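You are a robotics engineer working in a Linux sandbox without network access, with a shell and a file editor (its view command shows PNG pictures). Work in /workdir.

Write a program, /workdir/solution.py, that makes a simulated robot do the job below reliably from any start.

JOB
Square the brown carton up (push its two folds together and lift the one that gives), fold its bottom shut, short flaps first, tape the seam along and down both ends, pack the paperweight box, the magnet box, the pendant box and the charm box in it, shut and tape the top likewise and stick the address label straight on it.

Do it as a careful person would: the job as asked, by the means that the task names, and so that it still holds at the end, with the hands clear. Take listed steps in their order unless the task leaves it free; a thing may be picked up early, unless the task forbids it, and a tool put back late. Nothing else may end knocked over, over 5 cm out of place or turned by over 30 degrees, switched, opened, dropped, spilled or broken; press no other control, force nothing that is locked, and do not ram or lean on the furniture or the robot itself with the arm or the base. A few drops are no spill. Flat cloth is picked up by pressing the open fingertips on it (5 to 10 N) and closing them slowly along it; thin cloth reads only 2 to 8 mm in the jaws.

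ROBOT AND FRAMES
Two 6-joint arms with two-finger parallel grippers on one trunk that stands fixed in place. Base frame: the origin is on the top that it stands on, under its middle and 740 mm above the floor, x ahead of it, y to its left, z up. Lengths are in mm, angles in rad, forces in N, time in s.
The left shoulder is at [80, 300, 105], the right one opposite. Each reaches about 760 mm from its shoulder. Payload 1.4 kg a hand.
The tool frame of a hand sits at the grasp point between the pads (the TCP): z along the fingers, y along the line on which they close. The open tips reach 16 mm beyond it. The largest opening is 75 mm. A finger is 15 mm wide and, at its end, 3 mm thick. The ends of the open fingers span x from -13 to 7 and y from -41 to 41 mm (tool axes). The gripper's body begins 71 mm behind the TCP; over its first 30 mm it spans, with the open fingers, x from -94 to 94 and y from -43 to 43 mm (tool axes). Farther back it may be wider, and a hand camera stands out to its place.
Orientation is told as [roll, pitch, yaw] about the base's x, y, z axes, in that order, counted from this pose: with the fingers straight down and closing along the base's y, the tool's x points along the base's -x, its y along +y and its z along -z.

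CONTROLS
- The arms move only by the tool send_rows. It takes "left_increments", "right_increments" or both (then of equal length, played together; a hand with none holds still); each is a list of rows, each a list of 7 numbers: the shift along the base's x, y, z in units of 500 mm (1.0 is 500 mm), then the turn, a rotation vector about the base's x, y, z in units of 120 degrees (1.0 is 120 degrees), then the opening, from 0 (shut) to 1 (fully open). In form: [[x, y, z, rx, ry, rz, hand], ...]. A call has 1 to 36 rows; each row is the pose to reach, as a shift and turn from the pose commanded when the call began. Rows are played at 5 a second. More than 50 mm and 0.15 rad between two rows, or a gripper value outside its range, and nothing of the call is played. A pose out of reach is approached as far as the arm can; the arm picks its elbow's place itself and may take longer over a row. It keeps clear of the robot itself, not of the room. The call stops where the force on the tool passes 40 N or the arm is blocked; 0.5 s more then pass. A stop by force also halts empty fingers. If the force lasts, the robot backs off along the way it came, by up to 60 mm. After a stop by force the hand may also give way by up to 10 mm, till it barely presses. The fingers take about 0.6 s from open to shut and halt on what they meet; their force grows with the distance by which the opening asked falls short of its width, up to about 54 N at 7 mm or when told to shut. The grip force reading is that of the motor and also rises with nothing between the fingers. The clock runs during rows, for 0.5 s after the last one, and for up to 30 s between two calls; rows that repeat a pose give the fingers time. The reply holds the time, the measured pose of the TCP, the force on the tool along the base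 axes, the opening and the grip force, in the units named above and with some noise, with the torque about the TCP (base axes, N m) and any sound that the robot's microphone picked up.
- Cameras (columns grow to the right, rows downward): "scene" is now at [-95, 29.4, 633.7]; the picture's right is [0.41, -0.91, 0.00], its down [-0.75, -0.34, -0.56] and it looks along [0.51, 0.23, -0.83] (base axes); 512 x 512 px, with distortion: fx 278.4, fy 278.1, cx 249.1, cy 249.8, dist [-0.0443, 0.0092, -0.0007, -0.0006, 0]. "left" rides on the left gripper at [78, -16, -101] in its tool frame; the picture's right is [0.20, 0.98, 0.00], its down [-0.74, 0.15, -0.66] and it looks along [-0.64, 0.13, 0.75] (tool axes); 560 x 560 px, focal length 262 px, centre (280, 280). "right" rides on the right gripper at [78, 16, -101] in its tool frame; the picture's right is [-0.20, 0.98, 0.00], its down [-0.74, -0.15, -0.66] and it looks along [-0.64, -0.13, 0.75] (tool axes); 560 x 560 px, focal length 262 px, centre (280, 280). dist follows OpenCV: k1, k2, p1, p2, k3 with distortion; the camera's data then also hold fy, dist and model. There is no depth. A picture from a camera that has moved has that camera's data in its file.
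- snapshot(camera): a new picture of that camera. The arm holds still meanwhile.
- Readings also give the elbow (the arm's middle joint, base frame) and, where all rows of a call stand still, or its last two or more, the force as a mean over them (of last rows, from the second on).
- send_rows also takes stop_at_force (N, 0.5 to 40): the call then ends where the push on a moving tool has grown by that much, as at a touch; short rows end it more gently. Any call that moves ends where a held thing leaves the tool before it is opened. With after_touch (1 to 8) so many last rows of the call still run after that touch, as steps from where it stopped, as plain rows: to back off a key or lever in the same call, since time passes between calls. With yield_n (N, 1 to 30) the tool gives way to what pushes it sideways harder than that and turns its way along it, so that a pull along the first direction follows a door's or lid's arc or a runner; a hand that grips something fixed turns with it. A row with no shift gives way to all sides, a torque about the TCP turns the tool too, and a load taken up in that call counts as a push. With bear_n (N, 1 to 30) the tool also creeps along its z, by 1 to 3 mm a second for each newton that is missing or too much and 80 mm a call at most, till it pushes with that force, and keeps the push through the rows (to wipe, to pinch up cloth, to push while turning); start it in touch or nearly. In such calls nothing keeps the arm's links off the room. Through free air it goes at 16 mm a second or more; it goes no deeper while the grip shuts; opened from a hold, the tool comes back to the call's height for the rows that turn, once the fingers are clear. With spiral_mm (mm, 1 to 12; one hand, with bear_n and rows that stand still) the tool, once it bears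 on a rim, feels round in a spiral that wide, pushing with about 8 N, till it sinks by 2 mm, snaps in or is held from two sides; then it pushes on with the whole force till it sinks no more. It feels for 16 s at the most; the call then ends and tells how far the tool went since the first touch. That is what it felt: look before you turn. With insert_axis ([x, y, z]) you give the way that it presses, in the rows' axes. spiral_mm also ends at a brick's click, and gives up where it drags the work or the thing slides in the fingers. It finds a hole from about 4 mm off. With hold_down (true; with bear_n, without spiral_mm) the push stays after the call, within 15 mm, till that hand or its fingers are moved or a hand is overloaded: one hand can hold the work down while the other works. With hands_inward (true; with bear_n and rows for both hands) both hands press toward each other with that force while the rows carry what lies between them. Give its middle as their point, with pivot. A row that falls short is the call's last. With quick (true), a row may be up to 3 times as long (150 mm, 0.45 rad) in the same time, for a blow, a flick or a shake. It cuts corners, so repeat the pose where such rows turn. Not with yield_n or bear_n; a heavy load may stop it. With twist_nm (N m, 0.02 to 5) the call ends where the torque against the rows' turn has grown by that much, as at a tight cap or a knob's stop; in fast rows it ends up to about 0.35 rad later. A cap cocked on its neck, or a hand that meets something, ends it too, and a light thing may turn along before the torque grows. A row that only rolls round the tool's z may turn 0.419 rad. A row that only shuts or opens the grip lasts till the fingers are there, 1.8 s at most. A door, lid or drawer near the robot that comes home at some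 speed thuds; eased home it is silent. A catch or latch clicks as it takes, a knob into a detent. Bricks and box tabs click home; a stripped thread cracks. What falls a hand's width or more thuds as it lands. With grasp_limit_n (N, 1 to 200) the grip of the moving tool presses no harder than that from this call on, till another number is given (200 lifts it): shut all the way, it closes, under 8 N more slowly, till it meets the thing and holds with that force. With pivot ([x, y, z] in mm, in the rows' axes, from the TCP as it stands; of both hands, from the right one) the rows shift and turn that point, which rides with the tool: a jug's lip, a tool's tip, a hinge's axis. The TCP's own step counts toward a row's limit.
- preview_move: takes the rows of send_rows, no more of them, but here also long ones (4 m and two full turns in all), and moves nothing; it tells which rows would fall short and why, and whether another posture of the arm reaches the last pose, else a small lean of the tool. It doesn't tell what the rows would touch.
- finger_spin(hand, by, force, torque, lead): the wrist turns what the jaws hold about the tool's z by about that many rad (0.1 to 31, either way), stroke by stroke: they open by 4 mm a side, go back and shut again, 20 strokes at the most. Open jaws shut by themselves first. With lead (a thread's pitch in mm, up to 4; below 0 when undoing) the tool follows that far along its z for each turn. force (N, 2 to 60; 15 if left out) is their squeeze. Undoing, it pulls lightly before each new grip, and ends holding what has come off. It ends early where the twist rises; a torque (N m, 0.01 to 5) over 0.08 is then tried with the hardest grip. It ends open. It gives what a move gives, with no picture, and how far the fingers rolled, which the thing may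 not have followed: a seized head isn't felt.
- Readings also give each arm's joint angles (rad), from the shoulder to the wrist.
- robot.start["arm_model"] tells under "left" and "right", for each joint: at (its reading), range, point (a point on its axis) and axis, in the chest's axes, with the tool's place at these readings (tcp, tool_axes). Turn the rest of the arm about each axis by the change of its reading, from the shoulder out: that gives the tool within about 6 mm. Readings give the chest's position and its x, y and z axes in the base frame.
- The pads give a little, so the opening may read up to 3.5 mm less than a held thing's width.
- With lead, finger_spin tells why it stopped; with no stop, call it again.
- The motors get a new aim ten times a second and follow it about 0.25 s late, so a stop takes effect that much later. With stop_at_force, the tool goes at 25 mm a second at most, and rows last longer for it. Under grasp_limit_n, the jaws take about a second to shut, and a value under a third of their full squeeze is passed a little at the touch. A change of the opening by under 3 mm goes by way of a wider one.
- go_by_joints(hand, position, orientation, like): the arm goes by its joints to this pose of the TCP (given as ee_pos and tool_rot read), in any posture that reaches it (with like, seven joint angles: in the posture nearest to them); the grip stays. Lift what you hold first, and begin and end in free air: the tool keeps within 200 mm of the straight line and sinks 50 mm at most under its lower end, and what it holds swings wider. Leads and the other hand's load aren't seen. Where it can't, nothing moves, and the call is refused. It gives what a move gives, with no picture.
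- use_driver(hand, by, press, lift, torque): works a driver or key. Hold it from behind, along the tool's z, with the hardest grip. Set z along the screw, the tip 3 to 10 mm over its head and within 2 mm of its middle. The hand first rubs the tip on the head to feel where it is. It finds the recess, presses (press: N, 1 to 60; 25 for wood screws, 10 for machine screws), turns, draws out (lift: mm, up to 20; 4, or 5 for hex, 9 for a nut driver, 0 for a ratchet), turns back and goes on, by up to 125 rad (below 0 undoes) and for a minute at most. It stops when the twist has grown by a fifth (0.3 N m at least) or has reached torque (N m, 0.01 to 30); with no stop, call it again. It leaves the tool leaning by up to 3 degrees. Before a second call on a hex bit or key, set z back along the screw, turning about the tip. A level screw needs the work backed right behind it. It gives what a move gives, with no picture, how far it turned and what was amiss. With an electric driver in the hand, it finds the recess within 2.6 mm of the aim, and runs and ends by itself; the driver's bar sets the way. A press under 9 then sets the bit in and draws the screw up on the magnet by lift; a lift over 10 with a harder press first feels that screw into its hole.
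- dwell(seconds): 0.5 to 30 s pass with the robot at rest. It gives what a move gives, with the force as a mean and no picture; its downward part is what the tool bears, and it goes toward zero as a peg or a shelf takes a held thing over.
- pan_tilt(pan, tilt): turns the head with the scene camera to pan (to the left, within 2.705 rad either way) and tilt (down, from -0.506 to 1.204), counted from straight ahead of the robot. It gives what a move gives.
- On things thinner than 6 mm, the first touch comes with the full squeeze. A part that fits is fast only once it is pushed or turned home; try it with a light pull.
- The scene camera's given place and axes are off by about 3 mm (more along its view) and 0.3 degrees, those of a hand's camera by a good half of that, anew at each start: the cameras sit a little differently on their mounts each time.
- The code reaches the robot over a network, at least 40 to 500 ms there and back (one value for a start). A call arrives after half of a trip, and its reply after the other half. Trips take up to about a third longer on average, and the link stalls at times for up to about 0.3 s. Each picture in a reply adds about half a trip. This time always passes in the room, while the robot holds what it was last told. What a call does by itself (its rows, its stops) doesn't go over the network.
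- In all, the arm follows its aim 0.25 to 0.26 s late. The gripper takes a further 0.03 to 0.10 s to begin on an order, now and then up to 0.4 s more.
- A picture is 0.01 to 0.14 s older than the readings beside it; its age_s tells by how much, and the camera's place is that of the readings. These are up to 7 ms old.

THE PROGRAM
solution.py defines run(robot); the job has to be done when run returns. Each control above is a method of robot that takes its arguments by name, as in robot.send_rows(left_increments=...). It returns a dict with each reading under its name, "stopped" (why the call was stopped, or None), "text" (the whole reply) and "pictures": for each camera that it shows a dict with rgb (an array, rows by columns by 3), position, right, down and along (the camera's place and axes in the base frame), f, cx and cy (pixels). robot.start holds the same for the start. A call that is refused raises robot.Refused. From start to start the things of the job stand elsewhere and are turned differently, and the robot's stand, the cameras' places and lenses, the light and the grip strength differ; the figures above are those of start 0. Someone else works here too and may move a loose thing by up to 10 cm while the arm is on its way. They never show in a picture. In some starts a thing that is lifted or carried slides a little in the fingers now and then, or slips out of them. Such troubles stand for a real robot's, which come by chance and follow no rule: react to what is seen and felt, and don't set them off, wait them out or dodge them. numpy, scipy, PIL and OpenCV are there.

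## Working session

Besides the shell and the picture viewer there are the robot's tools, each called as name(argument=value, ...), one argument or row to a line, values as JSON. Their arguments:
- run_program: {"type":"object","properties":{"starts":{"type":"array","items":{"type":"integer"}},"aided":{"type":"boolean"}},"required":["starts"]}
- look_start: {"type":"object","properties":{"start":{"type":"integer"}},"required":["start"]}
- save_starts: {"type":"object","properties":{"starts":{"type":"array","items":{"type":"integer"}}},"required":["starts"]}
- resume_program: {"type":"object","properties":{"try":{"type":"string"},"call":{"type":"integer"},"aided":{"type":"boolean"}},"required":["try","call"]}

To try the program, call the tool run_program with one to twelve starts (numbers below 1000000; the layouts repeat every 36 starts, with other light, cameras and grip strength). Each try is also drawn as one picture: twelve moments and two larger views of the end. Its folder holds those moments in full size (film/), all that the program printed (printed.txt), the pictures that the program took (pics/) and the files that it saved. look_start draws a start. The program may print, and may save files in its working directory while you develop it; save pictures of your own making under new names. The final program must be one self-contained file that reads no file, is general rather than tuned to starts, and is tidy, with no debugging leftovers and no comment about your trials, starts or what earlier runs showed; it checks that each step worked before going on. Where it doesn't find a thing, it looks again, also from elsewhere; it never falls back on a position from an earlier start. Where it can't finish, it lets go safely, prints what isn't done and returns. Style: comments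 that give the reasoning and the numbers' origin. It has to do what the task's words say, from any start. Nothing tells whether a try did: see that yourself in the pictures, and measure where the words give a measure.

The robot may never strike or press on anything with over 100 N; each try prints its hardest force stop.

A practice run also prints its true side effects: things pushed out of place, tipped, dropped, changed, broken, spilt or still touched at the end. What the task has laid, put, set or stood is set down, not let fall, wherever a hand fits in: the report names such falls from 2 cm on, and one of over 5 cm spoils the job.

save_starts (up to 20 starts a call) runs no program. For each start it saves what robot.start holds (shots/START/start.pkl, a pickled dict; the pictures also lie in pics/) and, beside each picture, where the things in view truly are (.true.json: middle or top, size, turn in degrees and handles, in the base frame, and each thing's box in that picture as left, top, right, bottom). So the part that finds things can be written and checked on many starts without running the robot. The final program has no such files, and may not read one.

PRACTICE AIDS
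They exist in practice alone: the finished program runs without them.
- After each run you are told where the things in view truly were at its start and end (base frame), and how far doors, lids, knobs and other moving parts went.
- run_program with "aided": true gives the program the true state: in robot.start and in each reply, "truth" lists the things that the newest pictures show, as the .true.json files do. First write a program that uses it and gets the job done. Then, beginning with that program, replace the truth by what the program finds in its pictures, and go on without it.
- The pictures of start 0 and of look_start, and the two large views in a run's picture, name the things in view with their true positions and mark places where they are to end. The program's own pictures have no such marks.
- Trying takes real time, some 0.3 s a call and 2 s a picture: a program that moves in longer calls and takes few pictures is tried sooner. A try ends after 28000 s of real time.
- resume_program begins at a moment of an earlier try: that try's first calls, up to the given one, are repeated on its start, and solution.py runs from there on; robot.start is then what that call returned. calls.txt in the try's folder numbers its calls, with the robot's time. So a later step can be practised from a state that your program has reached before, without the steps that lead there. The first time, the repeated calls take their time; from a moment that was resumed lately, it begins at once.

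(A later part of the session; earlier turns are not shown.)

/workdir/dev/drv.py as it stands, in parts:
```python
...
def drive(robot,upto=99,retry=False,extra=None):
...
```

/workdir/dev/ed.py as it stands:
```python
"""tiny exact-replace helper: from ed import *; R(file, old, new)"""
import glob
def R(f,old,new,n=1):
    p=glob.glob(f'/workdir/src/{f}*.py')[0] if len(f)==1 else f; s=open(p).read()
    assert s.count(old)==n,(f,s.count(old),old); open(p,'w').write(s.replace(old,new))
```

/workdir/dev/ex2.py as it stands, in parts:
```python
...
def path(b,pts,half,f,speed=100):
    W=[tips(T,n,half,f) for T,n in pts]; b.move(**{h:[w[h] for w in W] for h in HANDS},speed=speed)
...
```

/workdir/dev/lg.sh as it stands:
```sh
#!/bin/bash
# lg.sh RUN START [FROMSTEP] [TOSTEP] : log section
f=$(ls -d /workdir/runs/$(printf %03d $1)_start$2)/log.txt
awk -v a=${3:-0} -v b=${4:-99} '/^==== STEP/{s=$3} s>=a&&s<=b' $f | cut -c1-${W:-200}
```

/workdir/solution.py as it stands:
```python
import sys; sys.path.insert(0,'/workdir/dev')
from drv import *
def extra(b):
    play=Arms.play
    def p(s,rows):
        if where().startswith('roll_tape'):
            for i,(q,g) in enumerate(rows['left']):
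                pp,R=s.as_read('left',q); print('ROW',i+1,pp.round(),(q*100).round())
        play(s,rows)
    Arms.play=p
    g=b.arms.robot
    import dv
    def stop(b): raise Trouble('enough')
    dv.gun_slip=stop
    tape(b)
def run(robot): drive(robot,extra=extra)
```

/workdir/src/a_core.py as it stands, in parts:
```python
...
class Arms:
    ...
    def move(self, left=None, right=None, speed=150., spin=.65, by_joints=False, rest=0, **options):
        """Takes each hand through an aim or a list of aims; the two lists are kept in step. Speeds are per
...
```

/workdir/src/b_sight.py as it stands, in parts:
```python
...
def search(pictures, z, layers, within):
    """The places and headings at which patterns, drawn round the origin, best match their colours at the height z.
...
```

View /workdir/pics/m.png

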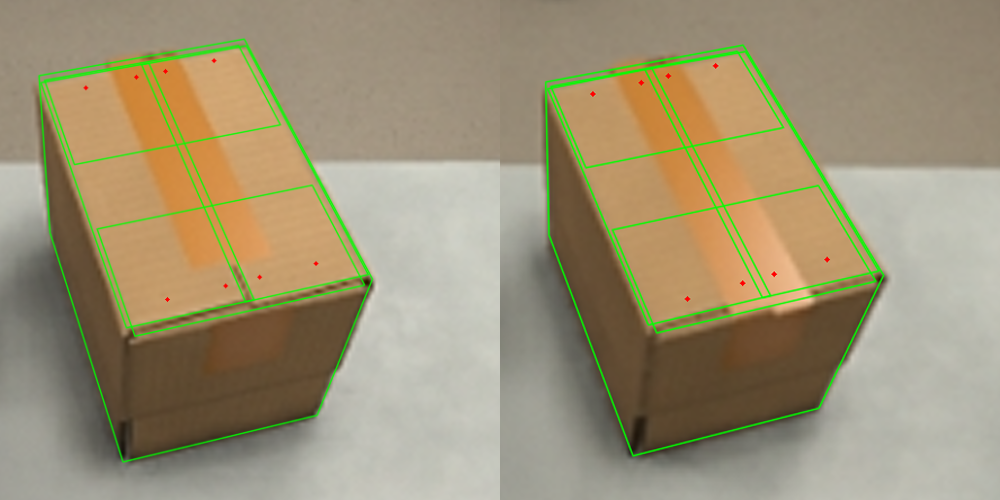

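```bash
cd /workdir; W=170 dev/lg.sh 88 32 7 7 | sed -n '14,42p'; echo; W=170 dev/lg.sh 88 10 7 7 | sed -n '16,34p'
```

```text
184 283s hold_shut:111 R [347 -44 167] off[-8 -6 -7] 3d F[-2 1 15] g52
185 SEE hold_shut:114 carton [295. -56.] [16. 90. 90. 90. -1.] ov 0.98 | true [295. -57. 122.] a=-164 ez=[  -0.    0. -100.] th=88 bb=90 fb=90 ft=2 lb=90
186 290s roll_tape:139 L [155 -94 220] off[5 3 6] 1d F[1 1 -4] g22
189 292s roll_tape:141 L [162 -95 123] off[2 -2 7] 1d F[1 -1 -1] g22
190 293s roll_tape:141 L [161 -93 113] off[2 -2 4] 0d F[1 -2 -2] g22
191 295s roll_tape:144 L [188 -85 115] off[4 2 -1] 2d F[-7 -2 -4] g22 R [345 -44 166] off[-10 -6 -8] 3d F[0 1 14] g52
  >> 192 heard: rip
192 297s roll_tape:147 L [189 -82 155] off[1 4 -9] 2d F[-6 -2 -7] g22
193 298s roll_tape:156 L [221 -78 189] off[33 7 15] 6d F[-0 -0 -6] g22
  >> 194 heard: snap, rip
194 301s roll_tape:161 L [232 -69 181] off[9 7 -8] 3d F[-1 1 -2] g22 R [347 -45 167] off[-9 -6 -7] 3d F[-2 -1 14] g52
  >> 195 heard: rip
195 303s roll_tape:164 L [252 -65 179] off[6 4 -1] 2d F[-3 0 2] g22
196 305s let_go_of_top:120 R [387 -163 246] off[-3 0 2] 0d F[-3 0 -3] g52
  >> 197 heard: rip, rip, rip
197 310s roll_tape:168 L [354 -44 181] off[13 -0 -0] 4d F[-4 0 2] g22
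198 312s roll_tape:170 R [247 -98 201] off[-2 -3 -3] 0d F[-1 -2 -1] g30
199 314s roll_tape:171 R [242 -107 173] off[-7 -13 -1] 3d F[-1 -0 13] g30
  >> 200 heard: rip
200 316s roll_tape:172 L [391 -31 180] off[2 -2 -0] 2d F[-4 2 1] g22
201 320s roll_tape:176 L [424 -23 150] off[3 -2 8] 3d F[4 -1 -2] g22
  >> 202 heard: rip
202 322s roll_tape:179 L [399 -24 150] off[-6 1 0] 2d F[9 1 -2] g22 R [243 -106 172] off[-6 -11 -2] 3d F[-3 -3 16] g30
  >> 203 heard: rip
203 326s roll_tape:181 L [396 -26 103] off[-3 0 -4] 1d F[10 1 -5] g22
  >> 204 heard: snap
204 328s roll_tape:187 L [398 -27 113] off[-2 0 1] 1d F[11 2 -2] g22
205 328s roll_tape:190 L [405 -30 108] off[5 -3 -4] 2d F[-7 0 -6] g22 R [241 -106 173] off[-7 -11 -1] 3d F[-3 -1 15] g30
206 330s roll_tape:192 L [430 -19 217] off[6 1 -7] 0d F[-4 1 -8] g22

208 347s roll_tape:139 L [158 -128 223] off[4 1 9] 1d F[1 -0 -1] g22
211 350s roll_tape:141 L [166 -126 125] off[1 -1 9] 1d F[2 -0 -1] g22
212 351s roll_tape:141 L [165 -126 116] off[1 -1 9] 1d F[1 -0 -1] g22
213 353s roll_tape:144 L [198 -116 116] off[10 2 0] 3d F[-6 -3 -5] g22 R [348 -74 165] off[-10 -7 -9] 4d F[1 2 15] g52
  >> 214 heard: rip
214 356s roll_tape:147 L [200 -113 157] off[2 3 -7] 2d F[-7 -4 -5] g22
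  >> 215 heard: rip
215 357s roll_tape:156 L [215 -118 191] off[17 -2 17] 5d F[-1 -2 -6] g22
216 358s roll_tape:156 L [235 -105 199] off[37 11 17] 8d F[-1 1 -8] g22
  >> 217 heard: rip
217 360s roll_tape:161 L [246 -103 188] off[8 2 -1] 2d F[-1 -0 0] g22 R [350 -74 165] off[-8 -7 -9] 3d F[-2 1 14] g52
  >> 218 heard: rip
218 362s roll_tape:164 L [259 -98 186] off[4 2 -2] 1d F[-2 2 0] g22
219 365s let_go_of_top:120 R [394 -192 243] off[-0 0 -1] 1d F[-1 -0 -2] g52
  >> 220 heard: rip, rip, rip
220 370s roll_tape:168 L [354 -72 182] off[8 2 -5] 3d F[-5 2 -1] g22
221 372s roll_tape:170 R [250 -129 202] off[-4 -3 -2] 1d F[-2 -2 -3] g30
222 374s roll_tape:171 R [246 -137 171] off[-8 -11 -3] 3d F[0 -1 13] g30
  >> 223 heard: rip
```

```bash
cd /workdir; cat > /tmp/s8.py <<'EOF'
import re,sys,glob
run=sys.argv[1]
for d in sorted(glob.glob(f'/workdir/runs/{run}_start*'),key=lambda d:int(d.split('start')[-1])):
    t=open(d+'/log.txt').read()
    for part in re.split(r'(?=\d+ SEE hold_shut)',t)[1:]:
        L=part.split('\n'); m=re.search(r'true \[\s*([-\d.]+)\s+([-\d.]+)\s+([-\d.]+)\] a=(-?\d+)',L[0]); 
        import numpy as np
        c=np.array([float(m[1]),float(m[2]),float(m[3])+52]); a=np.radians((int(m[4])+90)%180-90); e=np.array([np.cos(a),np.sin(a),0]); n=np.array([-e[1],e[0],0])
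        out=[];snd=''
        for l in L[1:]:
            if 'heard' in l: snd=''.join(x[0] for x in l.split('heard: ')[1].split(', '))
            m=re.search(r'roll_tape:\d+ L \[([^\]]*)\]',l)
            if m:
                p=np.array([float(x) for x in m[1].split()])-c; out.append(f'({p@e:.0f},{p@n:.0f},{p[2]:.0f}){snd}'); snd=''
            if 'put_gun' in l or 'FAILED' in l: break
        print(d.split('start')[-1],*out[3:])
EOF
python /tmp/s8.py 088
```

```text
Traceback (most recent call last):
  File "/tmp/s8.py", line 8, in <module>
    c=np.array([float(m[1]),float(m[2]),float(m[3])+52]); a=np.radians((int(m[4])+90)%180-90); e=np.array([np.cos(a),np.sin(a),0]); n=np.array([-e[1],e[0],0])
                      ~^^^
TypeError: 'NoneType' object is not subscriptable
```

```bash
cd /workdir; grep -h "SEE hold_shut" runs/088_start*/log.txt | grep -v "true \[" | cut -c1-150; sed -i "s/^        import numpy as np/        import numpy as np\n        if not m: continue/" /tmp/s8.py; cp /tmp/s8.py dev/tp.py; python dev/tp.py 088
```

```text
0 (-113,-4,-54) (-110,1,-16)r (-81,-5,18)r (-68,2,12)r (-48,0,11)r (60,-3,10)rrr (100,0,10)r (133,-3,-23) (111,3,-23)r (109,2,-68)r (109,3,-60)s (115,-2,-60) (142,-2,44)
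0 (-114,-2,-56)r (-112,0,-15)srr (-80,-7,24) (-67,5,11)r (-47,2,10)rr (59,-3,10)rrr (96,-1,10)r (133,-3,-25) (111,3,-25)r (109,3,-71)rsrr (108,2,-61)s (118,-3,-61) (140,1,44)
1 (-111,-2,-60) (-109,1,-16)r (-81,-2,16)r (-67,3,9)r (-47,1,8)r (59,-3,9)rrr (96,-3,8)r (133,-4,-24) (111,2,-24)r (109,1,-70)r (110,-0,-60)s (114,-5,-64) (141,-2,45)
1 (-111,-2,-59)r (-111,0,-17)sr (-81,-6,20) (-69,5,9)r (-46,2,8)r (58,-4,9)rrr (98,-3,9)r (132,-4,-28) (111,1,-30)r (108,3,-71)rsrr (109,2,-62)s (116,-4,-66) (141,1,41)
2 (-111,-3,-55) (-110,2,-18)r (-87,-6,17)r (-72,1,13)r (-47,-0,11)rr (61,-3,10)rrr (102,0,10)r (133,-4,-25) (110,2,-24)r (108,1,-69)r (109,1,-60)s (114,-1,-59) (141,-0,46)
3
8 (-112,-4,-57) (-111,-1,-16)r (-87,-6,17)r (-71,1,12)rr (-46,-1,12)r (61,-3,12)rrr (99,-1,11)r (134,-3,-23) (113,2,-26)r (110,1,-67)r (111,1,-60)s (115,-4,-61) (143,0,44)
8 (-114,-2,-57)r (-112,-1,-16)srr (-82,-7,22) (-67,5,10)r (-49,0,9)r (61,-5,10)rrr (97,-2,10)r (134,-4,-25) (110,3,-25)r (108,4,-72)rsrr (108,0,-61)s (114,-4,-60) (141,0,43)
10 (-104,1,-58) (-102,3,-17)r (-89,-6,17)r (-66,0,25) (-55,-1,14)r (-41,-0,12)r (58,-3,8)rrr (99,-2,7)r (131,-6,-22) (114,-3,-25)r (113,-2,-70)r (112,0,-65)s (118,-7,-61) (146,-6,44)
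19 (-110,0,-57) (-108,3,-16)r (-73,0,17) (-62,3,9)r (-44,2,8)r (60,-2,8)rrr (96,1,8)r (134,-1,-25) (112,6,-25)r (109,4,-69)r (109,5,-62)s (113,-0,-62) (144,1,45)
32 (-111,3,-59) (-109,5,-19)r (-77,0,15) (-64,6,7)sr (-44,4,5)r (60,-4,7)rrr (99,-1,6)r (133,-3,-24) (109,3,-24)r (106,2,-71)r (107,0,-61)s (113,-4,-66) (140,-1,43)
34 (-112,-4,-53) (-110,-1,-11)r (-76,-2,24) (-62,5,9)r (-46,2,8)r (61,-2,9)rrr (103,-0,8)r (132,-1,-24) (110,4,-25)r (108,2,-70)r (108,3,-62)s (114,-1,-61) (141,1,47)
34 (-114,-3,-56)r (-113,-2,-12)srr (-79,-8,26) (-66,5,9)r (-46,1,8)r (60,-3,8)rrr (94,-2,8)r (131,-2,-25) (109,3,-27)r (107,3,-72)rsrr (108,2,-63)s (114,-3,-61) (139,0,44)
```

```bash
cd /workdir; cat > /tmp/e5.py <<'EOF'
import sys; sys.path.insert(0,'/workdir/dev')
from ed import *
R('f', "arms.move(left=gun(near, -10, 100, force * e), speed=40)", "arms.move(left=gun(near, -6, 100, force * e), speed=40)")
R('f', """    # The roller climbs on against the wall till it comes over the edge; pushed down before, it would shove the carton.
    for z in range(0, 49, 8):
        arms.move(left=gun(near, z, 100, 4.5 * e + 2 * UP))
""", """    # The roller climbs on against the wall till it comes over the edge; pushed down before, it would shove the carton.
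    # It lands 15 mm from the edge, since the tape bridges only short hops.
    for z in range(0, 49, 8):
        arms.move(left=gun(near, z, 100, 4.5 * e + 2 * UP), speed=50)
""")
R('f', "arms.move(left=gun(x + 3, min(z, 15), 100, e - 7 * UP), right=hold, speed=50)", "arms.move(left=gun(near + 26, min(z, 15), 100, -7 * UP), right=hold, speed=50)")
EOF
python /tmp/e5.py
cat > dev/build.py <<'EOF'
"""build.py [dev]: writes solution.py, either the single file or the dev stub"""
import glob,sys
if len(sys.argv)>1:
    text="import sys; sys.path.insert(0,'/workdir/dev')\nfrom drv import *\ndef run(robot): drive(robot,retry=True)\n"
else:
    text=''.join(l for f in sorted(glob.glob('/workdir/src/[a-z]_*.py')) for l in open(f) if '#DEV' not in l)
    compile(text,'solution.py','exec')
open('/workdir/solution.py','w').write(text); print(len(text.split('\n')),'lines')
EOF
python dev/build.py dev; (python dev/plan.py 6 16 | grep -v ^tumble | cut -c1-330 & python dev/plan.py 3 19 | grep -v ^tumble | cut -c1-330; wait)
```

```text
4 lines
6 [7] roll_tape.r.fixed=5 [9] pack_one.r.limit=7 [12] roll_tape.r.fixed=5 [13] lay_label.l.limit=5
16 [1] pick_up.l.label=4 [7] roll_tape.r.fixed=5 [9] pick_up*.r.limit=8 pack_one.r.limit=4 [10] fold_short_flaps*.r.colum=2 fold_short_flaps.r.colum=-9 [11] swing*.r.colum=5 [12] roll_tape.r.fixed=5 [14] put_gun.l.label=4
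3 [7] roll_tape.r.fixed=5 [9] pack_one.r.limit=4 [12] roll_tape.r.fixed=5
19 [7] pick_up.l.label=8 roll_tape.r.fixed=5 put_gun.l.label=8 [9] pack_one.r.limit=7 [12] pick_up.l.label=8 roll_tape.r.fixed=5 put_gun.l.label=8 [13] lay_label.l.limit=4
```

run_program(
  starts=[3,16,28,110,148,190,235,284,293,330,367,405],
  aided=true,
)

```text
start 3: the program ran to its end; ended at 1143 s after 775 calls; force stops 0; side effects: none; picture: runs/092_start3/film.png
truly, at the start (base frame, mm): paperweight box middle [311.0, -450.0, 28.0], turned -171.0 degrees; brown carton inside top [233.0, -157.0, 74.0], turned -169.0 degrees; magnet box middle [212.0, -461.0, 28.0], turned -179.0 degrees; pendant box middle [322.0, -550.0, 28.0], turned -176.0 degrees; charm box middle [223.0, -561.0, 28.0], turned -168.0 degrees; address label middle [239.0, 286.0, 75.0], turned 65.0 degrees; goods board middle [267.0, -506.0, 4.0], turned -174.0 degrees; label feeder middle [216.0, 297.0, 38.0], turned 65.0 degrees; red tape gun middle [227.0, 92.0, 29.0], turned -177.0 degrees; brown carton back top flap middle [119.0, -311.0, 11.0], turned to 0.0 degrees (shut 90.0, open 0.0); brown carton front top flap middle [257.0, -285.0, 2.0], turned to 0.0 degrees (shut 90.0, open 0.0); brown carton left top flap middle [286.0, -276.0, 8.0], turned to 0.0 degrees (shut 90.0, open 0.0); brown carton back wall middle [104.0, -226.0, 11.0], turned to 178.0 degrees (shut 90.0, open 0.0); brown carton left bottom flap middle [256.0, -114.0, 8.0], turned to 0.0 degrees (shut 90.0, open 0.0)
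truly, at the end (base frame, mm): brown carton middle [397.0, 70.0, 52.0], turned 141.0 degrees; paperweight box middle [407.0, 10.0, 27.0], turned 49.0 degrees; address label middle [239.0, 286.0, 75.0], turned 65.0 degrees; red tape gun middle [292.0, 475.0, 29.0], turned -161.0 degrees; label feeder middle [216.0, 297.0, 38.0], turned 65.0 degrees; goods board middle [267.0, -506.0, 4.0], turned -174.0 degrees; brown carton right bottom flap middle [298.0, 56.0, 99.0], turned to 90.8 degrees (shut 90.0, open 0.0); brown carton right wall middle [271.0, 80.0, 52.0], turned to 87.4 degrees (shut 90.0, open 0.0); brown carton front bottom flap middle [380.0, 48.0, 125.0], turned to 52.9 degrees (shut 90.0, open 0.0); brown carton back bottom flap middle [321.0, -16.0, 125.0], turned to 53.2 degrees (shut 90.0, open 0.0); brown carton back wall middle [303.0, -38.0, 52.0], turned to 92.6 degrees (shut 90.0, open 0.0); brown carton left bottom flap middle [402.0, -25.0, 100.0], turned to 88.6 degrees (shut 90.0, open 0.0)
truly, parts that move: brown carton back top flap turns from 90 (shut) to 0 (open) degrees: 0 at the start, -1.7 to 90.4 on the way, 90 at the end; brown carton front top flap turns from 90 (shut) to 0 (open) degrees: 0 at the start, -1.6 to 90.6 on the way, 90 at the end; brown carton left top flap turns from 90 (shut) to 0 (open) degrees: 0 at the start, 0 to 172 on the way, 89.7 at the end; brown carton back wall turns from 90 (shut) to 0 (open) degrees: 178 at the start, 45 to 178 on the way, 92.6 at the end; brown carton left bottom flap turns from 90 (shut) to 0 (open) degrees: 0 at the start, -1.4 to 131.2 on the way, 88.6 at the end; brown carton left wall turns from 90 (shut) to 0 (open) degrees: 2 at the start, 2 to 135 on the way, 87.4 at the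 end; brown carton front bottom flap turns from 90 (shut) to 0 (open) degrees: 0 at the start, -0.7 to 90.3 on the way, 52.9 at the end; brown carton back bottom flap turns from 90 (shut) to 0 (open) degrees: 0 at the start, 0 to 90.4 on the way, 53.2 at the end

start 16: the program ran to its end; ended at 893 s after 572 calls; force stops 0; side effects: none; picture: runs/092_start16/film.png
truly, at the start (base frame, mm): paperweight box middle [281.0, -750.0, 28.0], turned 52.0 degrees; brown carton inside top [302.0, -388.0, 74.0], turned 87.0 degrees; magnet box middle [347.0, -674.0, 28.0], turned 44.0 degrees; pendant box middle [205.0, -684.0, 28.0], turned 47.0 degrees; charm box middle [271.0, -608.0, 28.0], turned 55.0 degrees; address label middle [308.0, 125.0, 75.0], turned 90.0 degrees; brown carton back bottom flap middle [350.0, -250.0, 11.0], turned to 0.0 degrees (shut 90.0, open 0.0); brown carton front bottom flap middle [343.0, -390.0, 2.0], turned to 0.0 degrees (shut 90.0, open 0.0); brown carton left bottom flap middle [338.0, -420.0, 8.0], turned to 0.0 degrees (shut 90.0, open 0.0); brown carton back wall middle [264.0, -246.0, 11.0], turned to 178.0 degrees (shut 90.0, open 0.0); brown carton left wall middle [256.0, -416.0, 8.0], turned to 2.0 degrees (shut 90.0, open 0.0); label feeder middle [282.0, 125.0, 38.0], turned 90.0 degrees; brown carton back top flap middle [178.0, -242.0, 11.0], turned to 0.0 degrees (shut 90.0, open 0.0); brown carton front top flap middle [171.0, -381.0, 2.0], turned to 0.0 degrees (shut 90.0, open 0.0); brown carton left top flap middle [173.0, -412.0, 8.0], turned to 0.0 degrees (shut 90.0, open 0.0); red tape gun middle [242.0, -15.0, 29.0], turned 180.0 degrees
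truly, at the end (base frame, mm): address label middle [307.0, -190.0, 105.0], turned 103.0 degrees; brown carton front top flap middle [312.0, -226.0, 103.0], turned to 90.3 degrees (shut 90.0, open 0.0); brown carton right top flap middle [236.0, -204.0, 99.0], turned to 90.8 degrees (shut 90.0, open 0.0); brown carton back top flap middle [291.0, -157.0, 103.0], turned to 90.1 degrees (shut 90.0, open 0.0); brown carton right wall middle [201.0, -213.0, 52.0], turned to 87.2 degrees (shut 90.0, open 0.0); brown carton back wall middle [283.0, -122.0, 52.0], turned to 92.8 degrees (shut 90.0, open 0.0); label feeder middle [282.0, 125.0, 38.0], turned 90.0 degrees; goods board middle [276.0, -679.0, 4.0], turned 49.0 degrees
truly, parts that move: brown carton back bottom flap turns from 90 (shut) to 0 (open) degrees: 0 at the start, -0.3 to 90.5 on the way, 90 at the end; brown carton front bottom flap turns from 90 (shut) to 0 (open) degrees: 0 at the start, -0.2 to 90.5 on the way, 90.1 at the end; brown carton left bottom flap turns from 90 (shut) to 0 (open) degrees: 0 at the start, 0 to 172 on the way, 89.8 at the end; brown carton back wall turns from 90 (shut) to 0 (open) degrees: 178 at the start, 45 to 178 on the way, 92.8 at the end; brown carton left wall turns from 90 (shut) to 0 (open) degrees: 2 at the start, 2 to 135 on the way, 87.2 at the end; brown carton back top flap turns from 90 (shut) to 0 (open) degrees: 0 at the start, -0.4 to 90.3 on the way, 90.1 at the end; brown carton front top flap turns from 90 (shut) to 0 (open) degrees: 0 at the start, 0 to 90.4 on the way, 90.3 at the end; brown carton left top flap turns from 90 (shut) to 0 (open) degrees: 0 at the start, -2.2 to 124.8 on the way, 90 at the end

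start 28: the program ran to its end; ended at 706 s after 508 calls; force stops 1, the hardest at 40 N; side effects: order goods was pushed out of place; picture: runs/092_start28/film.png
truly, at the start (base frame, mm): paperweight box middle [199.0, -18.0, 28.0], turned -87.0 degrees; brown carton inside top [235.0, 188.0, 74.0], turned 103.0 degrees; magnet box middle [199.0, -118.0, 28.0], turned -95.0 degrees; pendant box middle [299.0, -18.0, 28.0], turned -92.0 degrees; charm box middle [299.0, -118.0, 28.0], turned -84.0 degrees; address label middle [230.0, 631.0, 75.0], turned 58.0 degrees; brown carton back bottom flap middle [245.0, 334.0, 11.0], turned to 0.0 degrees (shut 90.0, open 0.0); brown carton front bottom flap middle [276.0, 198.0, 2.0], turned to 0.0 degrees (shut 90.0, open 0.0); brown carton left bottom flap middle [279.0, 167.0, 8.0], turned to 0.0 degrees (shut 90.0, open 0.0); brown carton back wall middle [161.0, 315.0, 11.0], turned to 178.0 degrees (shut 90.0, open 0.0); brown carton left wall middle [199.0, 149.0, 8.0], turned to 2.0 degrees (shut 90.0, open 0.0); goods board middle [249.0, -68.0, 4.0], turned -90.0 degrees; red tape gun middle [152.0, 472.0, 29.0], turned 177.0 degrees; brown carton back top flap middle [77.0, 295.0, 11.0], turned to 0.0 degrees (shut 90.0, open 0.0); brown carton front top flap middle [108.0, 159.0, 2.0], turned to 0.0 degrees (shut 90.0, open 0.0); brown carton left top flap middle [118.0, 131.0, 8.0], turned to 0.0 degrees (shut 90.0, open 0.0)
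truly, at the end (base frame, mm): brown carton middle [363.0, -25.0, 52.0], turned -110.0 degrees; pendant box middle [345.0, 24.0, 27.0], turned -19.0 degrees; charm box middle [329.0, -392.0, 28.0], turned -84.0 degrees; address label middle [230.0, 631.0, 75.0], turned 58.0 degrees; goods board middle [280.0, -342.0, 4.0], turned -90.0 degrees; red tape gun middle [147.0, 475.0, 29.0], turned 176.0 degrees; label feeder middle [208.0, 645.0, 38.0], turned 58.0 degrees; brown carton right top flap middle [260.0, -100.0, 135.0], turned to 1.0 degrees (shut 90.0, open 0.0); brown carton left top flap middle [328.0, 93.0, 135.0], turned to -1.5 degrees (shut 90.0, open 0.0); brown carton right wall middle [260.0, -100.0, 52.0], turned to 87.3 degrees (shut 90.0, open 0.0); brown carton left wall middle [328.0, 92.0, 52.0], turned to 87.3 degrees (shut 90.0, open 0.0); brown carton front top flap middle [362.0, -25.0, 139.0], turned to 1.3 degrees (shut 90.0, open 0.0); brown carton right bottom flap middle [271.0, -66.0, 6.0], turned to 89.9 degrees (shut 90.0, open 0.0); brown carton back top flap middle [226.0, 17.0, 139.0], turned to 0.2 degrees (shut 90.0, open 0.0); brown carton left bottom flap middle [318.0, 58.0, 6.0], turned to 89.9 degrees (shut 90.0, open 0.0)
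truly, parts that move: brown carton back bottom flap turns from 90 (shut) to 0 (open) degrees: 0 at the start, -2.7 to 90.5 on the way, 90 at the end; brown carton front bottom flap turns from 90 (shut) to 0 (open) degrees: 0 at the start, -1.5 to 90.4 on the way, 90.3 at the end; brown carton left bottom flap turns from 90 (shut) to 0 (open) degrees: 0 at the start, 0 to 172 on the way, 89.9 at the end; brown carton back wall turns from 90 (shut) to 0 (open) degrees: 178 at the start, 45 to 178 on the way, 92.7 at the end; brown carton left wall turns from 90 (shut) to 0 (open) degrees: 2 at the start, 2 to 135 on the way, 87.3 at the end; brown carton back top flap turns from 90 (shut) to 0 (open) degrees: 0 at the start, -0.3 to 0.4 on the way, 0.2 at the end; brown carton front top flap turns from 90 (shut) to 0 (open) degrees: 0 at the start, -0.3 to 2.8 on the way, 1.3 at the end; brown carton left top flap turns from 90 (shut) to 0 (open) degrees: 0 at the start, -2.6 to 6.5 on the way, -1.5 at the end

start 110: the program ran to its end; ended at 1053 s after 539 calls; force stops 0; side effects: none; picture: runs/092_start110/film.png
truly, at the start (base frame, mm): paperweight box middle [362.0, -132.0, 28.0], turned 105.0 degrees; brown carton inside top [346.0, 175.0, 74.0], turned 94.0 degrees; magnet box middle [340.0, -35.0, 28.0], turned 97.0 degrees; pendant box middle [264.0, -154.0, 28.0], turned 100.0 degrees; charm box middle [242.0, -56.0, 28.0], turned 108.0 degrees; address label middle [319.0, 660.0, 75.0], turned 121.0 degrees; brown carton back bottom flap middle [378.0, 317.0, 11.0], turned to 0.0 degrees (shut 90.0, open 0.0); brown carton back wall middle [292.0, 312.0, 11.0], turned to 178.0 degrees (shut 90.0, open 0.0); brown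 carton front bottom flap middle [388.0, 178.0, 2.0], turned to 0.0 degrees (shut 90.0, open 0.0); brown carton left bottom flap middle [386.0, 147.0, 8.0], turned to 0.0 degrees (shut 90.0, open 0.0); brown carton left wall middle [303.0, 142.0, 8.0], turned to 2.0 degrees (shut 90.0, open 0.0); brown carton back top flap middle [206.0, 306.0, 11.0], turned to 0.0 degrees (shut 90.0, open 0.0); goods board middle [302.0, -94.0, 4.0], turned 102.0 degrees; brown carton front top flap middle [215.0, 166.0, 2.0], turned to 0.0 degrees (shut 90.0, open 0.0); brown carton left top flap middle [221.0, 136.0, 8.0], turned to 0.0 degrees (shut 90.0, open 0.0); red tape gun middle [224.0, 468.0, 29.0], turned -176.0 degrees
truly, at the end (base frame, mm): brown carton middle [304.0, 63.0, 52.0], turned -171.0 degrees; address label middle [288.0, 128.0, 105.0], turned -75.0 degrees; red tape gun middle [212.0, 475.0, 29.0], turned -176.0 degrees; brown carton back top flap middle [280.0, 168.0, 103.0], turned to 90.0 degrees (shut 90.0, open 0.0); brown carton back wall middle [275.0, 203.0, 52.0], turned to 92.8 degrees (shut 90.0, open 0.0); label feeder middle [297.0, 647.0, 38.0], turned 121.0 degrees; brown carton right top flap middle [224.0, 124.0, 98.0], turned to 92.6 degrees (shut 90.0, open 0.0); brown carton front top flap middle [298.0, 98.0, 103.0], turned to 90.3 degrees (shut 90.0, open 0.0); brown carton right wall middle [189.0, 117.0, 52.0], turned to 87.2 degrees (shut 90.0, open 0.0); goods board middle [311.0, -104.0, 4.0], turned 103.0 degrees
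truly, parts that move: brown carton back bottom flap turns from 90 (shut) to 0 (open) degrees: 0 at the start, -0.5 to 90.5 on the way, 90 at the end; brown carton back wall turns from 90 (shut) to 0 (open) degrees: 178 at the start, 45 to 178 on the way, 92.8 at the end; brown carton front bottom flap turns from 90 (shut) to 0 (open) degrees: 0 at the start, -0.5 to 90.5 on the way, 90.1 at the end; brown carton left bottom flap turns from 90 (shut) to 0 (open) degrees: 0 at the start, 0 to 172 on the way, 89.7 at the end; brown carton left wall turns from 90 (shut) to 0 (open) degrees: 2 at the start, 2 to 135 on the way, 87.2 at the end; brown carton back top flap turns from 90 (shut) to 0 (open) degrees: 0 at the start, -0.4 to 90.3 on the way, 90 at the end; brown carton front top flap turns from 90 (shut) to 0 (open) degrees: 0 at the start, 0 to 90.4 on the way, 90.3 at the end; brown carton left top flap turns from 90 (shut) to 0 (open) degrees: 0 at the start, -1.5 to 130.5 on the way, 89.9 at the end

start 148: the program ran to its end; ended at 649 s after 446 calls; force stops 0; side effects: order goods was pushed out of place; picture: runs/092_start148/film.png
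truly, at the start (base frame, mm): paperweight box middle [161.0, -94.0, 28.0], turned -88.0 degrees; brown carton inside top [272.0, 210.0, 74.0], turned 90.0 degrees; magnet box middle [159.0, -194.0, 28.0], turned -96.0 degrees; pendant box middle [261.0, -96.0, 28.0], turned -93.0 degrees; charm box middle [259.0, -196.0, 28.0], turned -85.0 degrees; address label middle [258.0, 675.0, 75.0], turned 90.0 degrees; brown carton back bottom flap middle [313.0, 350.0, 11.0], turned to 0.0 degrees (shut 90.0, open 0.0); brown carton front bottom flap middle [313.0, 210.0, 2.0], turned to 0.0 degrees (shut 90.0, open 0.0); brown carton left bottom flap middle [309.0, 180.0, 8.0], turned to 0.0 degrees (shut 90.0, open 0.0); brown carton back wall middle [227.0, 350.0, 11.0], turned to 178.0 degrees (shut 90.0, open 0.0); brown carton left wall middle [227.0, 180.0, 8.0], turned to 2.0 degrees (shut 90.0, open 0.0); goods board middle [210.0, -145.0, 4.0], turned -91.0 degrees; brown carton back top flap middle [141.0, 350.0, 11.0], turned to 0.0 degrees (shut 90.0, open 0.0); brown carton front top flap middle [141.0, 210.0, 2.0], turned to 0.0 degrees (shut 90.0, open 0.0); brown carton left top flap middle [145.0, 180.0, 8.0], turned to 0.0 degrees (shut 90.0, open 0.0); red tape gun middle [192.0, 535.0, 29.0], turned 180.0 degrees
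truly, at the end (base frame, mm): brown carton middle [367.0, -39.0, 53.0], turned -111.0 degrees; pendant box middle [350.0, 12.0, 27.0], turned 69.0 degrees; charm box middle [365.0, -343.0, 28.0], turned -84.0 degrees; address label middle [258.0, 675.0, 75.0], turned 90.0 degrees; goods board middle [316.0, -293.0, 4.0], turned -90.0 degrees; red tape gun middle [189.0, 534.0, 29.0], turned 180.0 degrees; brown carton right top flap middle [262.0, -112.0, 135.0], turned to -0.0 degrees (shut 90.0, open 0.0); label feeder middle [232.0, 675.0, 38.0], turned 90.0 degrees; brown carton left top flap middle [334.0, 80.0, 135.0], turned to -1.5 degrees (shut 90.0, open 0.0); brown carton right wall middle [262.0, -112.0, 52.0], turned to 87.3 degrees (shut 90.0, open 0.0); brown carton left wall middle [334.0, 79.0, 52.0], turned to 87.3 degrees (shut 90.0, open 0.0); brown carton front top flap middle [366.0, -38.0, 139.0], turned to 1.1 degrees (shut 90.0, open 0.0); brown carton right bottom flap middle [274.0, -78.0, 6.0], turned to 90.0 degrees (shut 90.0, open 0.0); brown carton back top flap middle [230.0, 6.0, 139.0], turned to 0.6 degrees (shut 90.0, open 0.0); brown carton left bottom flap middle [323.0, 45.0, 6.0], turned to 89.9 degrees (shut 90.0, open 0.0)
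truly, parts that move: brown carton back bottom flap turns from 90 (shut) to 0 (open) degrees: 0 at the start, -1.1 to 90.3 on the way, 90 at the end; brown carton front bottom flap turns from 90 (shut) to 0 (open) degrees: 0 at the start, -0.3 to 90.4 on the way, 90.3 at the end; brown carton left bottom flap turns from 90 (shut) to 0 (open) degrees: 0 at the start, 0 to 172 on the way, 89.9 at the end; brown carton back wall turns from 90 (shut) to 0 (open) degrees: 178 at the start, 45 to 178 on the way, 92.7 at the end; brown carton left wall turns from 90 (shut) to 0 (open) degrees: 2 at the start, 2 to 135 on the way, 87.3 at the end; brown carton back top flap turns from 90 (shut) to 0 (open) degrees: 0 at the start, -0.7 to 2 on the way, 0.6 at the end; brown carton front top flap turns from 90 (shut) to 0 (open) degrees: 0 at the start, -0.1 to 2.5 on the way, 1.1 at the end; brown carton left top flap turns from 90 (shut) to 0 (open) degrees: 0 at the start, -1.5 to 4.1 on the way, -1.5 at the end

start 190: the program ran to its end; ended at 870 s after 558 calls; force stops 0; side effects: none; picture: runs/092_start190/film.png
truly, at the start (base frame, mm): paperweight box middle [116.0, -616.0, 28.0], turned 23.0 degrees; brown carton inside top [319.0, -189.0, 74.0], turned 176.0 degrees; magnet box middle [210.0, -582.0, 28.0], turned 15.0 degrees; pendant box middle [82.0, -523.0, 28.0], turned 18.0 degrees; charm box middle [175.0, -488.0, 28.0], turned 26.0 degrees; address label middle [331.0, 150.0, 75.0], turned 105.0 degrees; brown carton left top flap middle [340.0, -318.0, 8.0], turned to 0.0 degrees (shut 90.0, open 0.0); brown carton left wall middle [346.0, -236.0, 8.0], turned to 2.0 degrees (shut 90.0, open 0.0); brown carton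 front top flap middle [310.0, -320.0, 2.0], turned to 0.0 degrees (shut 90.0, open 0.0); brown carton left bottom flap middle [351.0, -154.0, 8.0], turned to 0.0 degrees (shut 90.0, open 0.0); label feeder middle [306.0, 143.0, 38.0], turned 105.0 degrees; brown carton front bottom flap middle [321.0, -148.0, 2.0], turned to 0.0 degrees (shut 90.0, open 0.0); brown carton back top flap middle [171.0, -311.0, 11.0], turned to 0.0 degrees (shut 90.0, open 0.0); brown carton back wall middle [176.0, -225.0, 11.0], turned to 178.0 degrees (shut 90.0, open 0.0); brown carton back bottom flap middle [182.0, -139.0, 11.0], turned to 0.0 degrees (shut 90.0, open 0.0); red tape gun middle [219.0, -23.0, 29.0], turned 174.0 degrees
truly, at the end (base frame, mm): brown carton middle [321.0, -262.0, 52.0], turned -168.0 degrees; address label middle [309.0, -192.0, 105.0], turned 103.0 degrees; brown carton front top flap middle [314.0, -228.0, 103.0], turned to 90.3 degrees (shut 90.0, open 0.0); brown carton right top flap middle [238.0, -206.0, 99.0], turned to 90.4 degrees (shut 90.0, open 0.0); brown carton back top flap middle [292.0, -158.0, 103.0], turned to 90.0 degrees (shut 90.0, open 0.0); brown carton right wall middle [203.0, -215.0, 52.0], turned to 87.3 degrees (shut 90.0, open 0.0); goods board middle [146.0, -552.0, 4.0], turned 20.0 degrees; label feeder middle [306.0, 143.0, 38.0], turned 105.0 degrees; brown carton back wall middle [284.0, -124.0, 52.0], turned to 92.7 degrees (shut 90.0, open 0.0)
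truly, parts that move: brown carton left top flap turns from 90 (shut) to 0 (open) degrees: 0 at the start, -1.5 to 130.8 on the way, 90 at the end; brown carton left wall turns from 90 (shut) to 0 (open) degrees: 2 at the start, 2 to 135 on the way, 87.3 at the end; brown carton front top flap turns from 90 (shut) to 0 (open) degrees: 0 at the start, -0.1 to 90.4 on the way, 90.3 at the end; brown carton left bottom flap turns from 90 (shut) to 0 (open) degrees: 0 at the start, 0 to 172 on the way, 89.7 at the end; brown carton front bottom flap turns from 90 (shut) to 0 (open) degrees: 0 at the start, -0.3 to 90.4 on the way, 90.1 at the end; brown carton back top flap turns from 90 (shut) to 0 (open) degrees: 0 at the start, -1.1 to 90.3 on the way, 90 at the end; brown carton back wall turns from 90 (shut) to 0 (open) degrees: 178 at the start, 45 to 178 on the way, 92.7 at the end; brown carton back bottom flap turns from 90 (shut) to 0 (open) degrees: 0 at the start, -0.7 to 90.3 on the way, 90 at the end

start 235: the program ran to its end; ended at 856 s after 576 calls; force stops 0; side effects: order goods was pushed out of place; picture: runs/092_start235/film.png
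truly, at the start (base frame, mm): paperweight box middle [323.0, -124.0, 28.0], turned 159.0 degrees; brown carton inside top [284.0, 143.0, 74.0], turned 101.0 degrees; magnet box middle [232.0, -84.0, 28.0], turned 151.0 degrees; pendant box middle [283.0, -216.0, 28.0], turned 154.0 degrees; charm box middle [191.0, -175.0, 28.0], turned 162.0 degrees; address label middle [242.0, 586.0, 75.0], turned 76.0 degrees; brown carton back bottom flap middle [297.0, 288.0, 11.0], turned to 0.0 degrees (shut 90.0, open 0.0); brown carton front bottom flap middle [324.0, 151.0, 2.0], turned to 0.0 degrees (shut 90.0, open 0.0); brown carton back wall middle [212.0, 271.0, 11.0], turned to 178.0 degrees (shut 90.0, open 0.0); brown carton left bottom flap middle [327.0, 121.0, 8.0], turned to 0.0 degrees (shut 90.0, open 0.0); goods board middle [257.0, -150.0, 4.0], turned 156.0 degrees; red tape gun middle [214.0, 436.0, 29.0], turned -178.0 degrees; brown carton left wall middle [246.0, 104.0, 8.0], turned to 2.0 degrees (shut 90.0, open 0.0); brown carton back top flap middle [128.0, 254.0, 11.0], turned to 0.0 degrees (shut 90.0, open 0.0); brown carton front top flap middle [155.0, 117.0, 2.0], turned to 0.0 degrees (shut 90.0, open 0.0); brown carton left top flap middle [165.0, 88.0, 8.0], turned to 0.0 degrees (shut 90.0, open 0.0)
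truly, at the end (base frame, mm): brown carton middle [315.0, -91.0, 52.0], turned -168.0 degrees; address label middle [242.0, 586.0, 75.0], turned 76.0 degrees; goods board middle [314.0, -390.0, 4.0], turned 158.0 degrees; red tape gun middle [217.0, 442.0, 29.0], turned -177.0 degrees; label feeder middle [217.0, 592.0, 38.0], turned 76.0 degrees; brown carton front top flap middle [308.0, -56.0, 103.0], turned to 90.3 degrees (shut 90.0, open 0.0); brown carton back wall middle [279.0, 49.0, 52.0], turned to 92.8 degrees (shut 90.0, open 0.0); brown carton right top flap middle [232.0, -33.0, 98.0], turned to 91.2 degrees (shut 90.0, open 0.0); brown carton back top flap middle [287.0, 14.0, 103.0], turned to 90.1 degrees (shut 90.0, open 0.0); brown carton right wall middle [197.0, -41.0, 52.0], turned to 87.2 degrees (shut 90.0, open 0.0)
truly, parts that move: brown carton back bottom flap turns from 90 (shut) to 0 (open) degrees: 0 at the start, 0 to 90.4 on the way, 90 at the end; brown carton front bottom flap turns from 90 (shut) to 0 (open) degrees: 0 at the start, -0.3 to 90.4 on the way, 90 at the end; brown carton back wall turns from 90 (shut) to 0 (open) degrees: 178 at the start, 45 to 178 on the way, 92.8 at the end; brown carton left bottom flap turns from 90 (shut) to 0 (open) degrees: 0 at the start, 0 to 172 on the way, 89.7 at the end; brown carton left wall turns from 90 (shut) to 0 (open) degrees: 2 at the start, 2 to 135 on the way, 87.2 at the end; brown carton back top flap turns from 90 (shut) to 0 (open) degrees: 0 at the start, -0.3 to 90.3 on the way, 90.1 at the end; brown carton front top flap turns from 90 (shut) to 0 (open) degrees: 0 at the start, -0.4 to 90.4 on the way, 90.3 at the end; brown carton left top flap turns from 90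 (shut) to 0 (open) degrees: 0 at the start, -1.5 to 130.1 on the way, 90 at the end

start 284: the program ran to its end; ended at 1134 s after 665 calls; force stops 0; side effects: none; picture: runs/092_start284/film.png
truly, at the start (base frame, mm): paperweight box middle [263.0, -734.0, 28.0], turned 23.0 degrees; brown carton inside top [273.0, -322.0, 74.0], turned 129.0 degrees; magnet box middle [357.0, -700.0, 28.0], turned 15.0 degrees; pendant box middle [229.0, -640.0, 28.0], turned 18.0 degrees; charm box middle [323.0, -606.0, 28.0], turned 26.0 degrees; address label middle [324.0, 153.0, 75.0], turned 90.0 degrees; brown carton left bottom flap middle [321.0, -322.0, 8.0], turned to 0.0 degrees (shut 90.0, open 0.0); brown carton front bottom flap middle [305.0, -296.0, 2.0], turned to 0.0 degrees (shut 90.0, open 0.0); label feeder middle [298.0, 153.0, 38.0], turned 90.0 degrees; brown carton left wall middle [257.0, -373.0, 8.0], turned to 2.0 degrees (shut 90.0, open 0.0); brown carton back bottom flap middle [218.0, -187.0, 11.0], turned to 0.0 degrees (shut 90.0, open 0.0); brown carton left top flap middle [192.0, -425.0, 8.0], turned to 0.0 degrees (shut 90.0, open 0.0); brown carton back wall middle [150.0, -241.0, 11.0], turned to 178.0 degrees (shut 90.0, open 0.0); red tape gun middle [254.0, -20.0, 29.0], turned -175.0 degrees; brown carton back top flap middle [83.0, -295.0, 11.0], turned to 0.0 degrees (shut 90.0, open 0.0); goods board middle [293.0, -670.0, 4.0], turned 20.0 degrees
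truly, at the end (base frame, mm): brown carton middle [327.0, -267.0, 52.0], turned -167.0 degrees; address label middle [314.0, -195.0, 105.0], turned 103.0 degrees; brown carton front top flap middle [319.0, -232.0, 103.0], turned to 90.3 degrees (shut 90.0, open 0.0); brown carton right top flap middle [243.0, -210.0, 98.0], turned to 91.7 degrees (shut 90.0, open 0.0); brown carton back top flap middle [297.0, -163.0, 103.0], turned to 90.1 degrees (shut 90.0, open 0.0); brown carton right wall middle [209.0, -220.0, 52.0], turned to 87.6 degrees (shut 90.0, open 0.0); label feeder middle [298.0, 153.0, 38.0], turned 90.0 degrees; brown carton back wall middle [289.0, -128.0, 52.0], turned to 92.4 degrees (shut 90.0, open 0.0); goods board middle [293.0, -670.0, 4.0], turned 20.0 degrees
truly, parts that move: brown carton left bottom flap turns from 90 (shut) to 0 (open) degrees: 0 at the start, 0 to 172 on the way, 89.7 at the end; brown carton front bottom flap turns from 90 (shut) to 0 (open) degrees: 0 at the start, -0.3 to 90.4 on the way, 90.1 at the end; brown carton left wall turns from 90 (shut) to 0 (open) degrees: 2 at the start, 2 to 135 on the way, 87.6 at the end; brown carton back bottom flap turns from 90 (shut) to 0 (open) degrees: 0 at the start, -0.4 to 90.4 on the way, 90 at the end; brown carton left top flap turns from 90 (shut) to 0 (open) degrees: 0 at the start, -1.5 to 128.1 on the way, 90 at the end; brown carton back wall turns from 90 (shut) to 0 (open) degrees: 178 at the start, 45 to 178 on the way, 92.4 at the end; brown carton back top flap turns from 90 (shut) to 0 (open) degrees: 0 at the start, -0.5 to 90.4 on the way, 90.1 at the end; brown carton front top flap turns from 90 (shut) to 0 (open) degrees: 0 at the start, -0.3 to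 90.4 on the way, 90.3 at the end

start 293: the program ran to its end; ended at 885 s after 525 calls; force stops 0; side effects: none; picture: runs/092_start293/film.png
truly, at the start (base frame, mm): paperweight box middle [235.0, -52.0, 28.0], turned 5.0 degrees; brown carton inside top [269.0, 225.0, 74.0], turned 92.0 degrees; magnet box middle [335.0, -50.0, 28.0], turned -3.0 degrees; pendant box middle [233.0, 48.0, 28.0], turned 0.0 degrees; charm box middle [333.0, 50.0, 28.0], turned 8.0 degrees; address label middle [282.0, 682.0, 75.0], turned 85.0 degrees; brown carton back bottom flap middle [306.0, 366.0, 11.0], turned to 0.0 degrees (shut 90.0, open 0.0); brown carton front bottom flap middle [310.0, 226.0, 2.0], turned to 0.0 degrees (shut 90.0, open 0.0); brown carton left bottom flap middle [308.0, 196.0, 8.0], turned to 0.0 degrees (shut 90.0, open 0.0); brown carton back wall middle [220.0, 363.0, 11.0], turned to 178.0 degrees (shut 90.0, open 0.0); brown carton left wall middle [225.0, 193.0, 8.0], turned to 2.0 degrees (shut 90.0, open 0.0); brown carton back top flap middle [133.0, 360.0, 11.0], turned to 0.0 degrees (shut 90.0, open 0.0); brown carton front top flap middle [138.0, 221.0, 2.0], turned to 0.0 degrees (shut 90.0, open 0.0); brown carton left top flap middle [143.0, 191.0, 8.0], turned to 0.0 degrees (shut 90.0, open 0.0); goods board middle [284.0, -1.0, 4.0], turned 2.0 degrees; red tape gun middle [175.0, 533.0, 29.0], turned -179.0 degrees
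truly, at the end (base frame, mm): brown carton middle [307.0, 158.0, 52.0], turned -171.0 degrees; address label middle [264.0, 212.0, 106.0], turned -75.0 degrees; brown carton back top flap middle [285.0, 263.0, 103.0], turned to 90.1 degrees (shut 90.0, open 0.0); brown carton back wall middle [279.0, 299.0, 52.0], turned to 92.8 degrees (shut 90.0, open 0.0); brown carton left top flap middle [359.0, 237.0, 99.0], turned to 89.9 degrees (shut 90.0, open 0.0); brown carton right top flap middle [228.0, 220.0, 98.0], turned to 91.2 degrees (shut 90.0, open 0.0); brown carton front top flap middle [302.0, 193.0, 103.0], turned to 90.3 degrees (shut 90.0, open 0.0); brown carton left wall middle [394.0, 244.0, 52.0], turned to 87.2 degrees (shut 90.0, open 0.0); red tape gun middle [168.0, 538.0, 29.0], turned -178.0 degrees; brown carton right wall middle [193.0, 213.0, 52.0], turned to 87.2 degrees (shut 90.0, open 0.0); label feeder middle [256.0, 685.0, 38.0], turned 85.0 degrees
truly, parts that move: brown carton back bottom flap turns from 90 (shut) to 0 (open) degrees: 0 at the start, -0.5 to 90.3 on the way, 90 at the end; brown carton front bottom flap turns from 90 (shut) to 0 (open) degrees: 0 at the start, -0.4 to 90.4 on the way, 90.1 at the end; brown carton left bottom flap turns from 90 (shut) to 0 (open) degrees: 0 at the start, 0 to 171.8 on the way, 89.7 at the end; brown carton back wall turns from 90 (shut) to 0 (open) degrees: 178 at the start, 45 to 178 on the way, 92.8 at the end; brown carton left wall turns from 90 (shut) to 0 (open) degrees: 2 at the start, 2 to 135 on the way, 87.2 at the end; brown carton back top flap turns from 90 (shut) to 0 (open) degrees: 0 at the start, -0.9 to 90.4 on the way, 90.1 at the end; brown carton front top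 flap turns from 90 (shut) to 0 (open) degrees: 0 at the start, -0.6 to 90.4 on the way, 90.3 at the end; brown carton left top flap turns from 90 (shut) to 0 (open) degrees: 0 at the start, -1.6 to 134 on the way, 89.9 at the end

start 330: the program ran to its end; ended at 268 s after 196 calls; force stops 0; side effects: none; picture: runs/092_start330/film.png
truly, at the start (base frame, mm): paperweight box middle [196.0, -59.0, 28.0], turned -20.0 degrees; brown carton inside top [268.0, 227.0, 74.0], turned 97.0 degrees; magnet box middle [288.0, -99.0, 28.0], turned -28.0 degrees; pendant box middle [236.0, 33.0, 28.0], turned -25.0 degrees; charm box middle [328.0, -7.0, 28.0], turned -17.0 degrees; address label middle [247.0, 696.0, 75.0], turned 72.0 degrees; brown carton front bottom flap middle [309.0, 232.0, 2.0], turned to 0.0 degrees (shut 90.0, open 0.0); brown carton back bottom flap middle [293.0, 371.0, 11.0], turned to 0.0 degrees (shut 90.0, open 0.0); brown carton left bottom flap middle [309.0, 201.0, 8.0], turned to 0.0 degrees (shut 90.0, open 0.0); brown carton left wall middle [227.0, 192.0, 8.0], turned to 2.0 degrees (shut 90.0, open 0.0); brown carton back wall middle [207.0, 361.0, 11.0], turned to 178.0 degrees (shut 90.0, open 0.0); brown carton front top flap middle [138.0, 212.0, 2.0], turned to 0.0 degrees (shut 90.0, open 0.0); brown carton left top flap middle [145.0, 182.0, 8.0], turned to 0.0 degrees (shut 90.0, open 0.0); brown carton back top flap middle [122.0, 351.0, 11.0], turned to 0.0 degrees (shut 90.0, open 0.0); goods board middle [262.0, -33.0, 4.0], turned -23.0 degrees; red tape gun middle [174.0, 530.0, 29.0], turned -173.0 degrees
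truly, at the end (base frame, mm): paperweight box middle [196.0, -59.0, 28.0], turned -20.0 degrees; brown carton inside top [268.0, 227.0, 74.0], turned 97.0 degrees; magnet box middle [288.0, -99.0, 28.0], turned -28.0 degrees; pendant box middle [258.0, 1.0, 28.0], turned -24.0 degrees; charm box middle [328.0, -7.0, 28.0], turned -17.0 degrees; address label middle [247.0, 696.0, 75.0], turned 72.0 degrees; brown carton back bottom flap middle [293.0, 371.0, 11.0], turned to 0.0 degrees (shut 90.0, open 0.0); brown carton back wall middle [207.0, 361.0, 11.0], turned to 178.0 degrees (shut 90.0, open 0.0); red tape gun middle [174.0, 530.0, 29.0], turned -173.0 degrees; brown carton front bottom flap middle [309.0, 232.0, 2.0], turned to 0.0 degrees (shut 90.0, open 0.0); brown carton back top flap middle [122.0, 351.0, 11.0], turned to 0.0 degrees (shut 90.0, open 0.0); brown carton left bottom flap middle [309.0, 201.0, 8.0], turned to 0.0 degrees (shut 90.0, open 0.0); brown carton left wall middle [227.0, 192.0, 8.0], turned to 2.0 degrees (shut 90.0, open 0.0); brown carton front top flap middle [138.0, 212.0, 2.0], turned to 0.0 degrees (shut 90.0, open 0.0); label feeder middle [222.0, 704.0, 38.0], turned 72.0 degrees; brown carton left top flap middle [145.0, 182.0, 8.0], turned to 0.0 degrees (shut 90.0, open 0.0)
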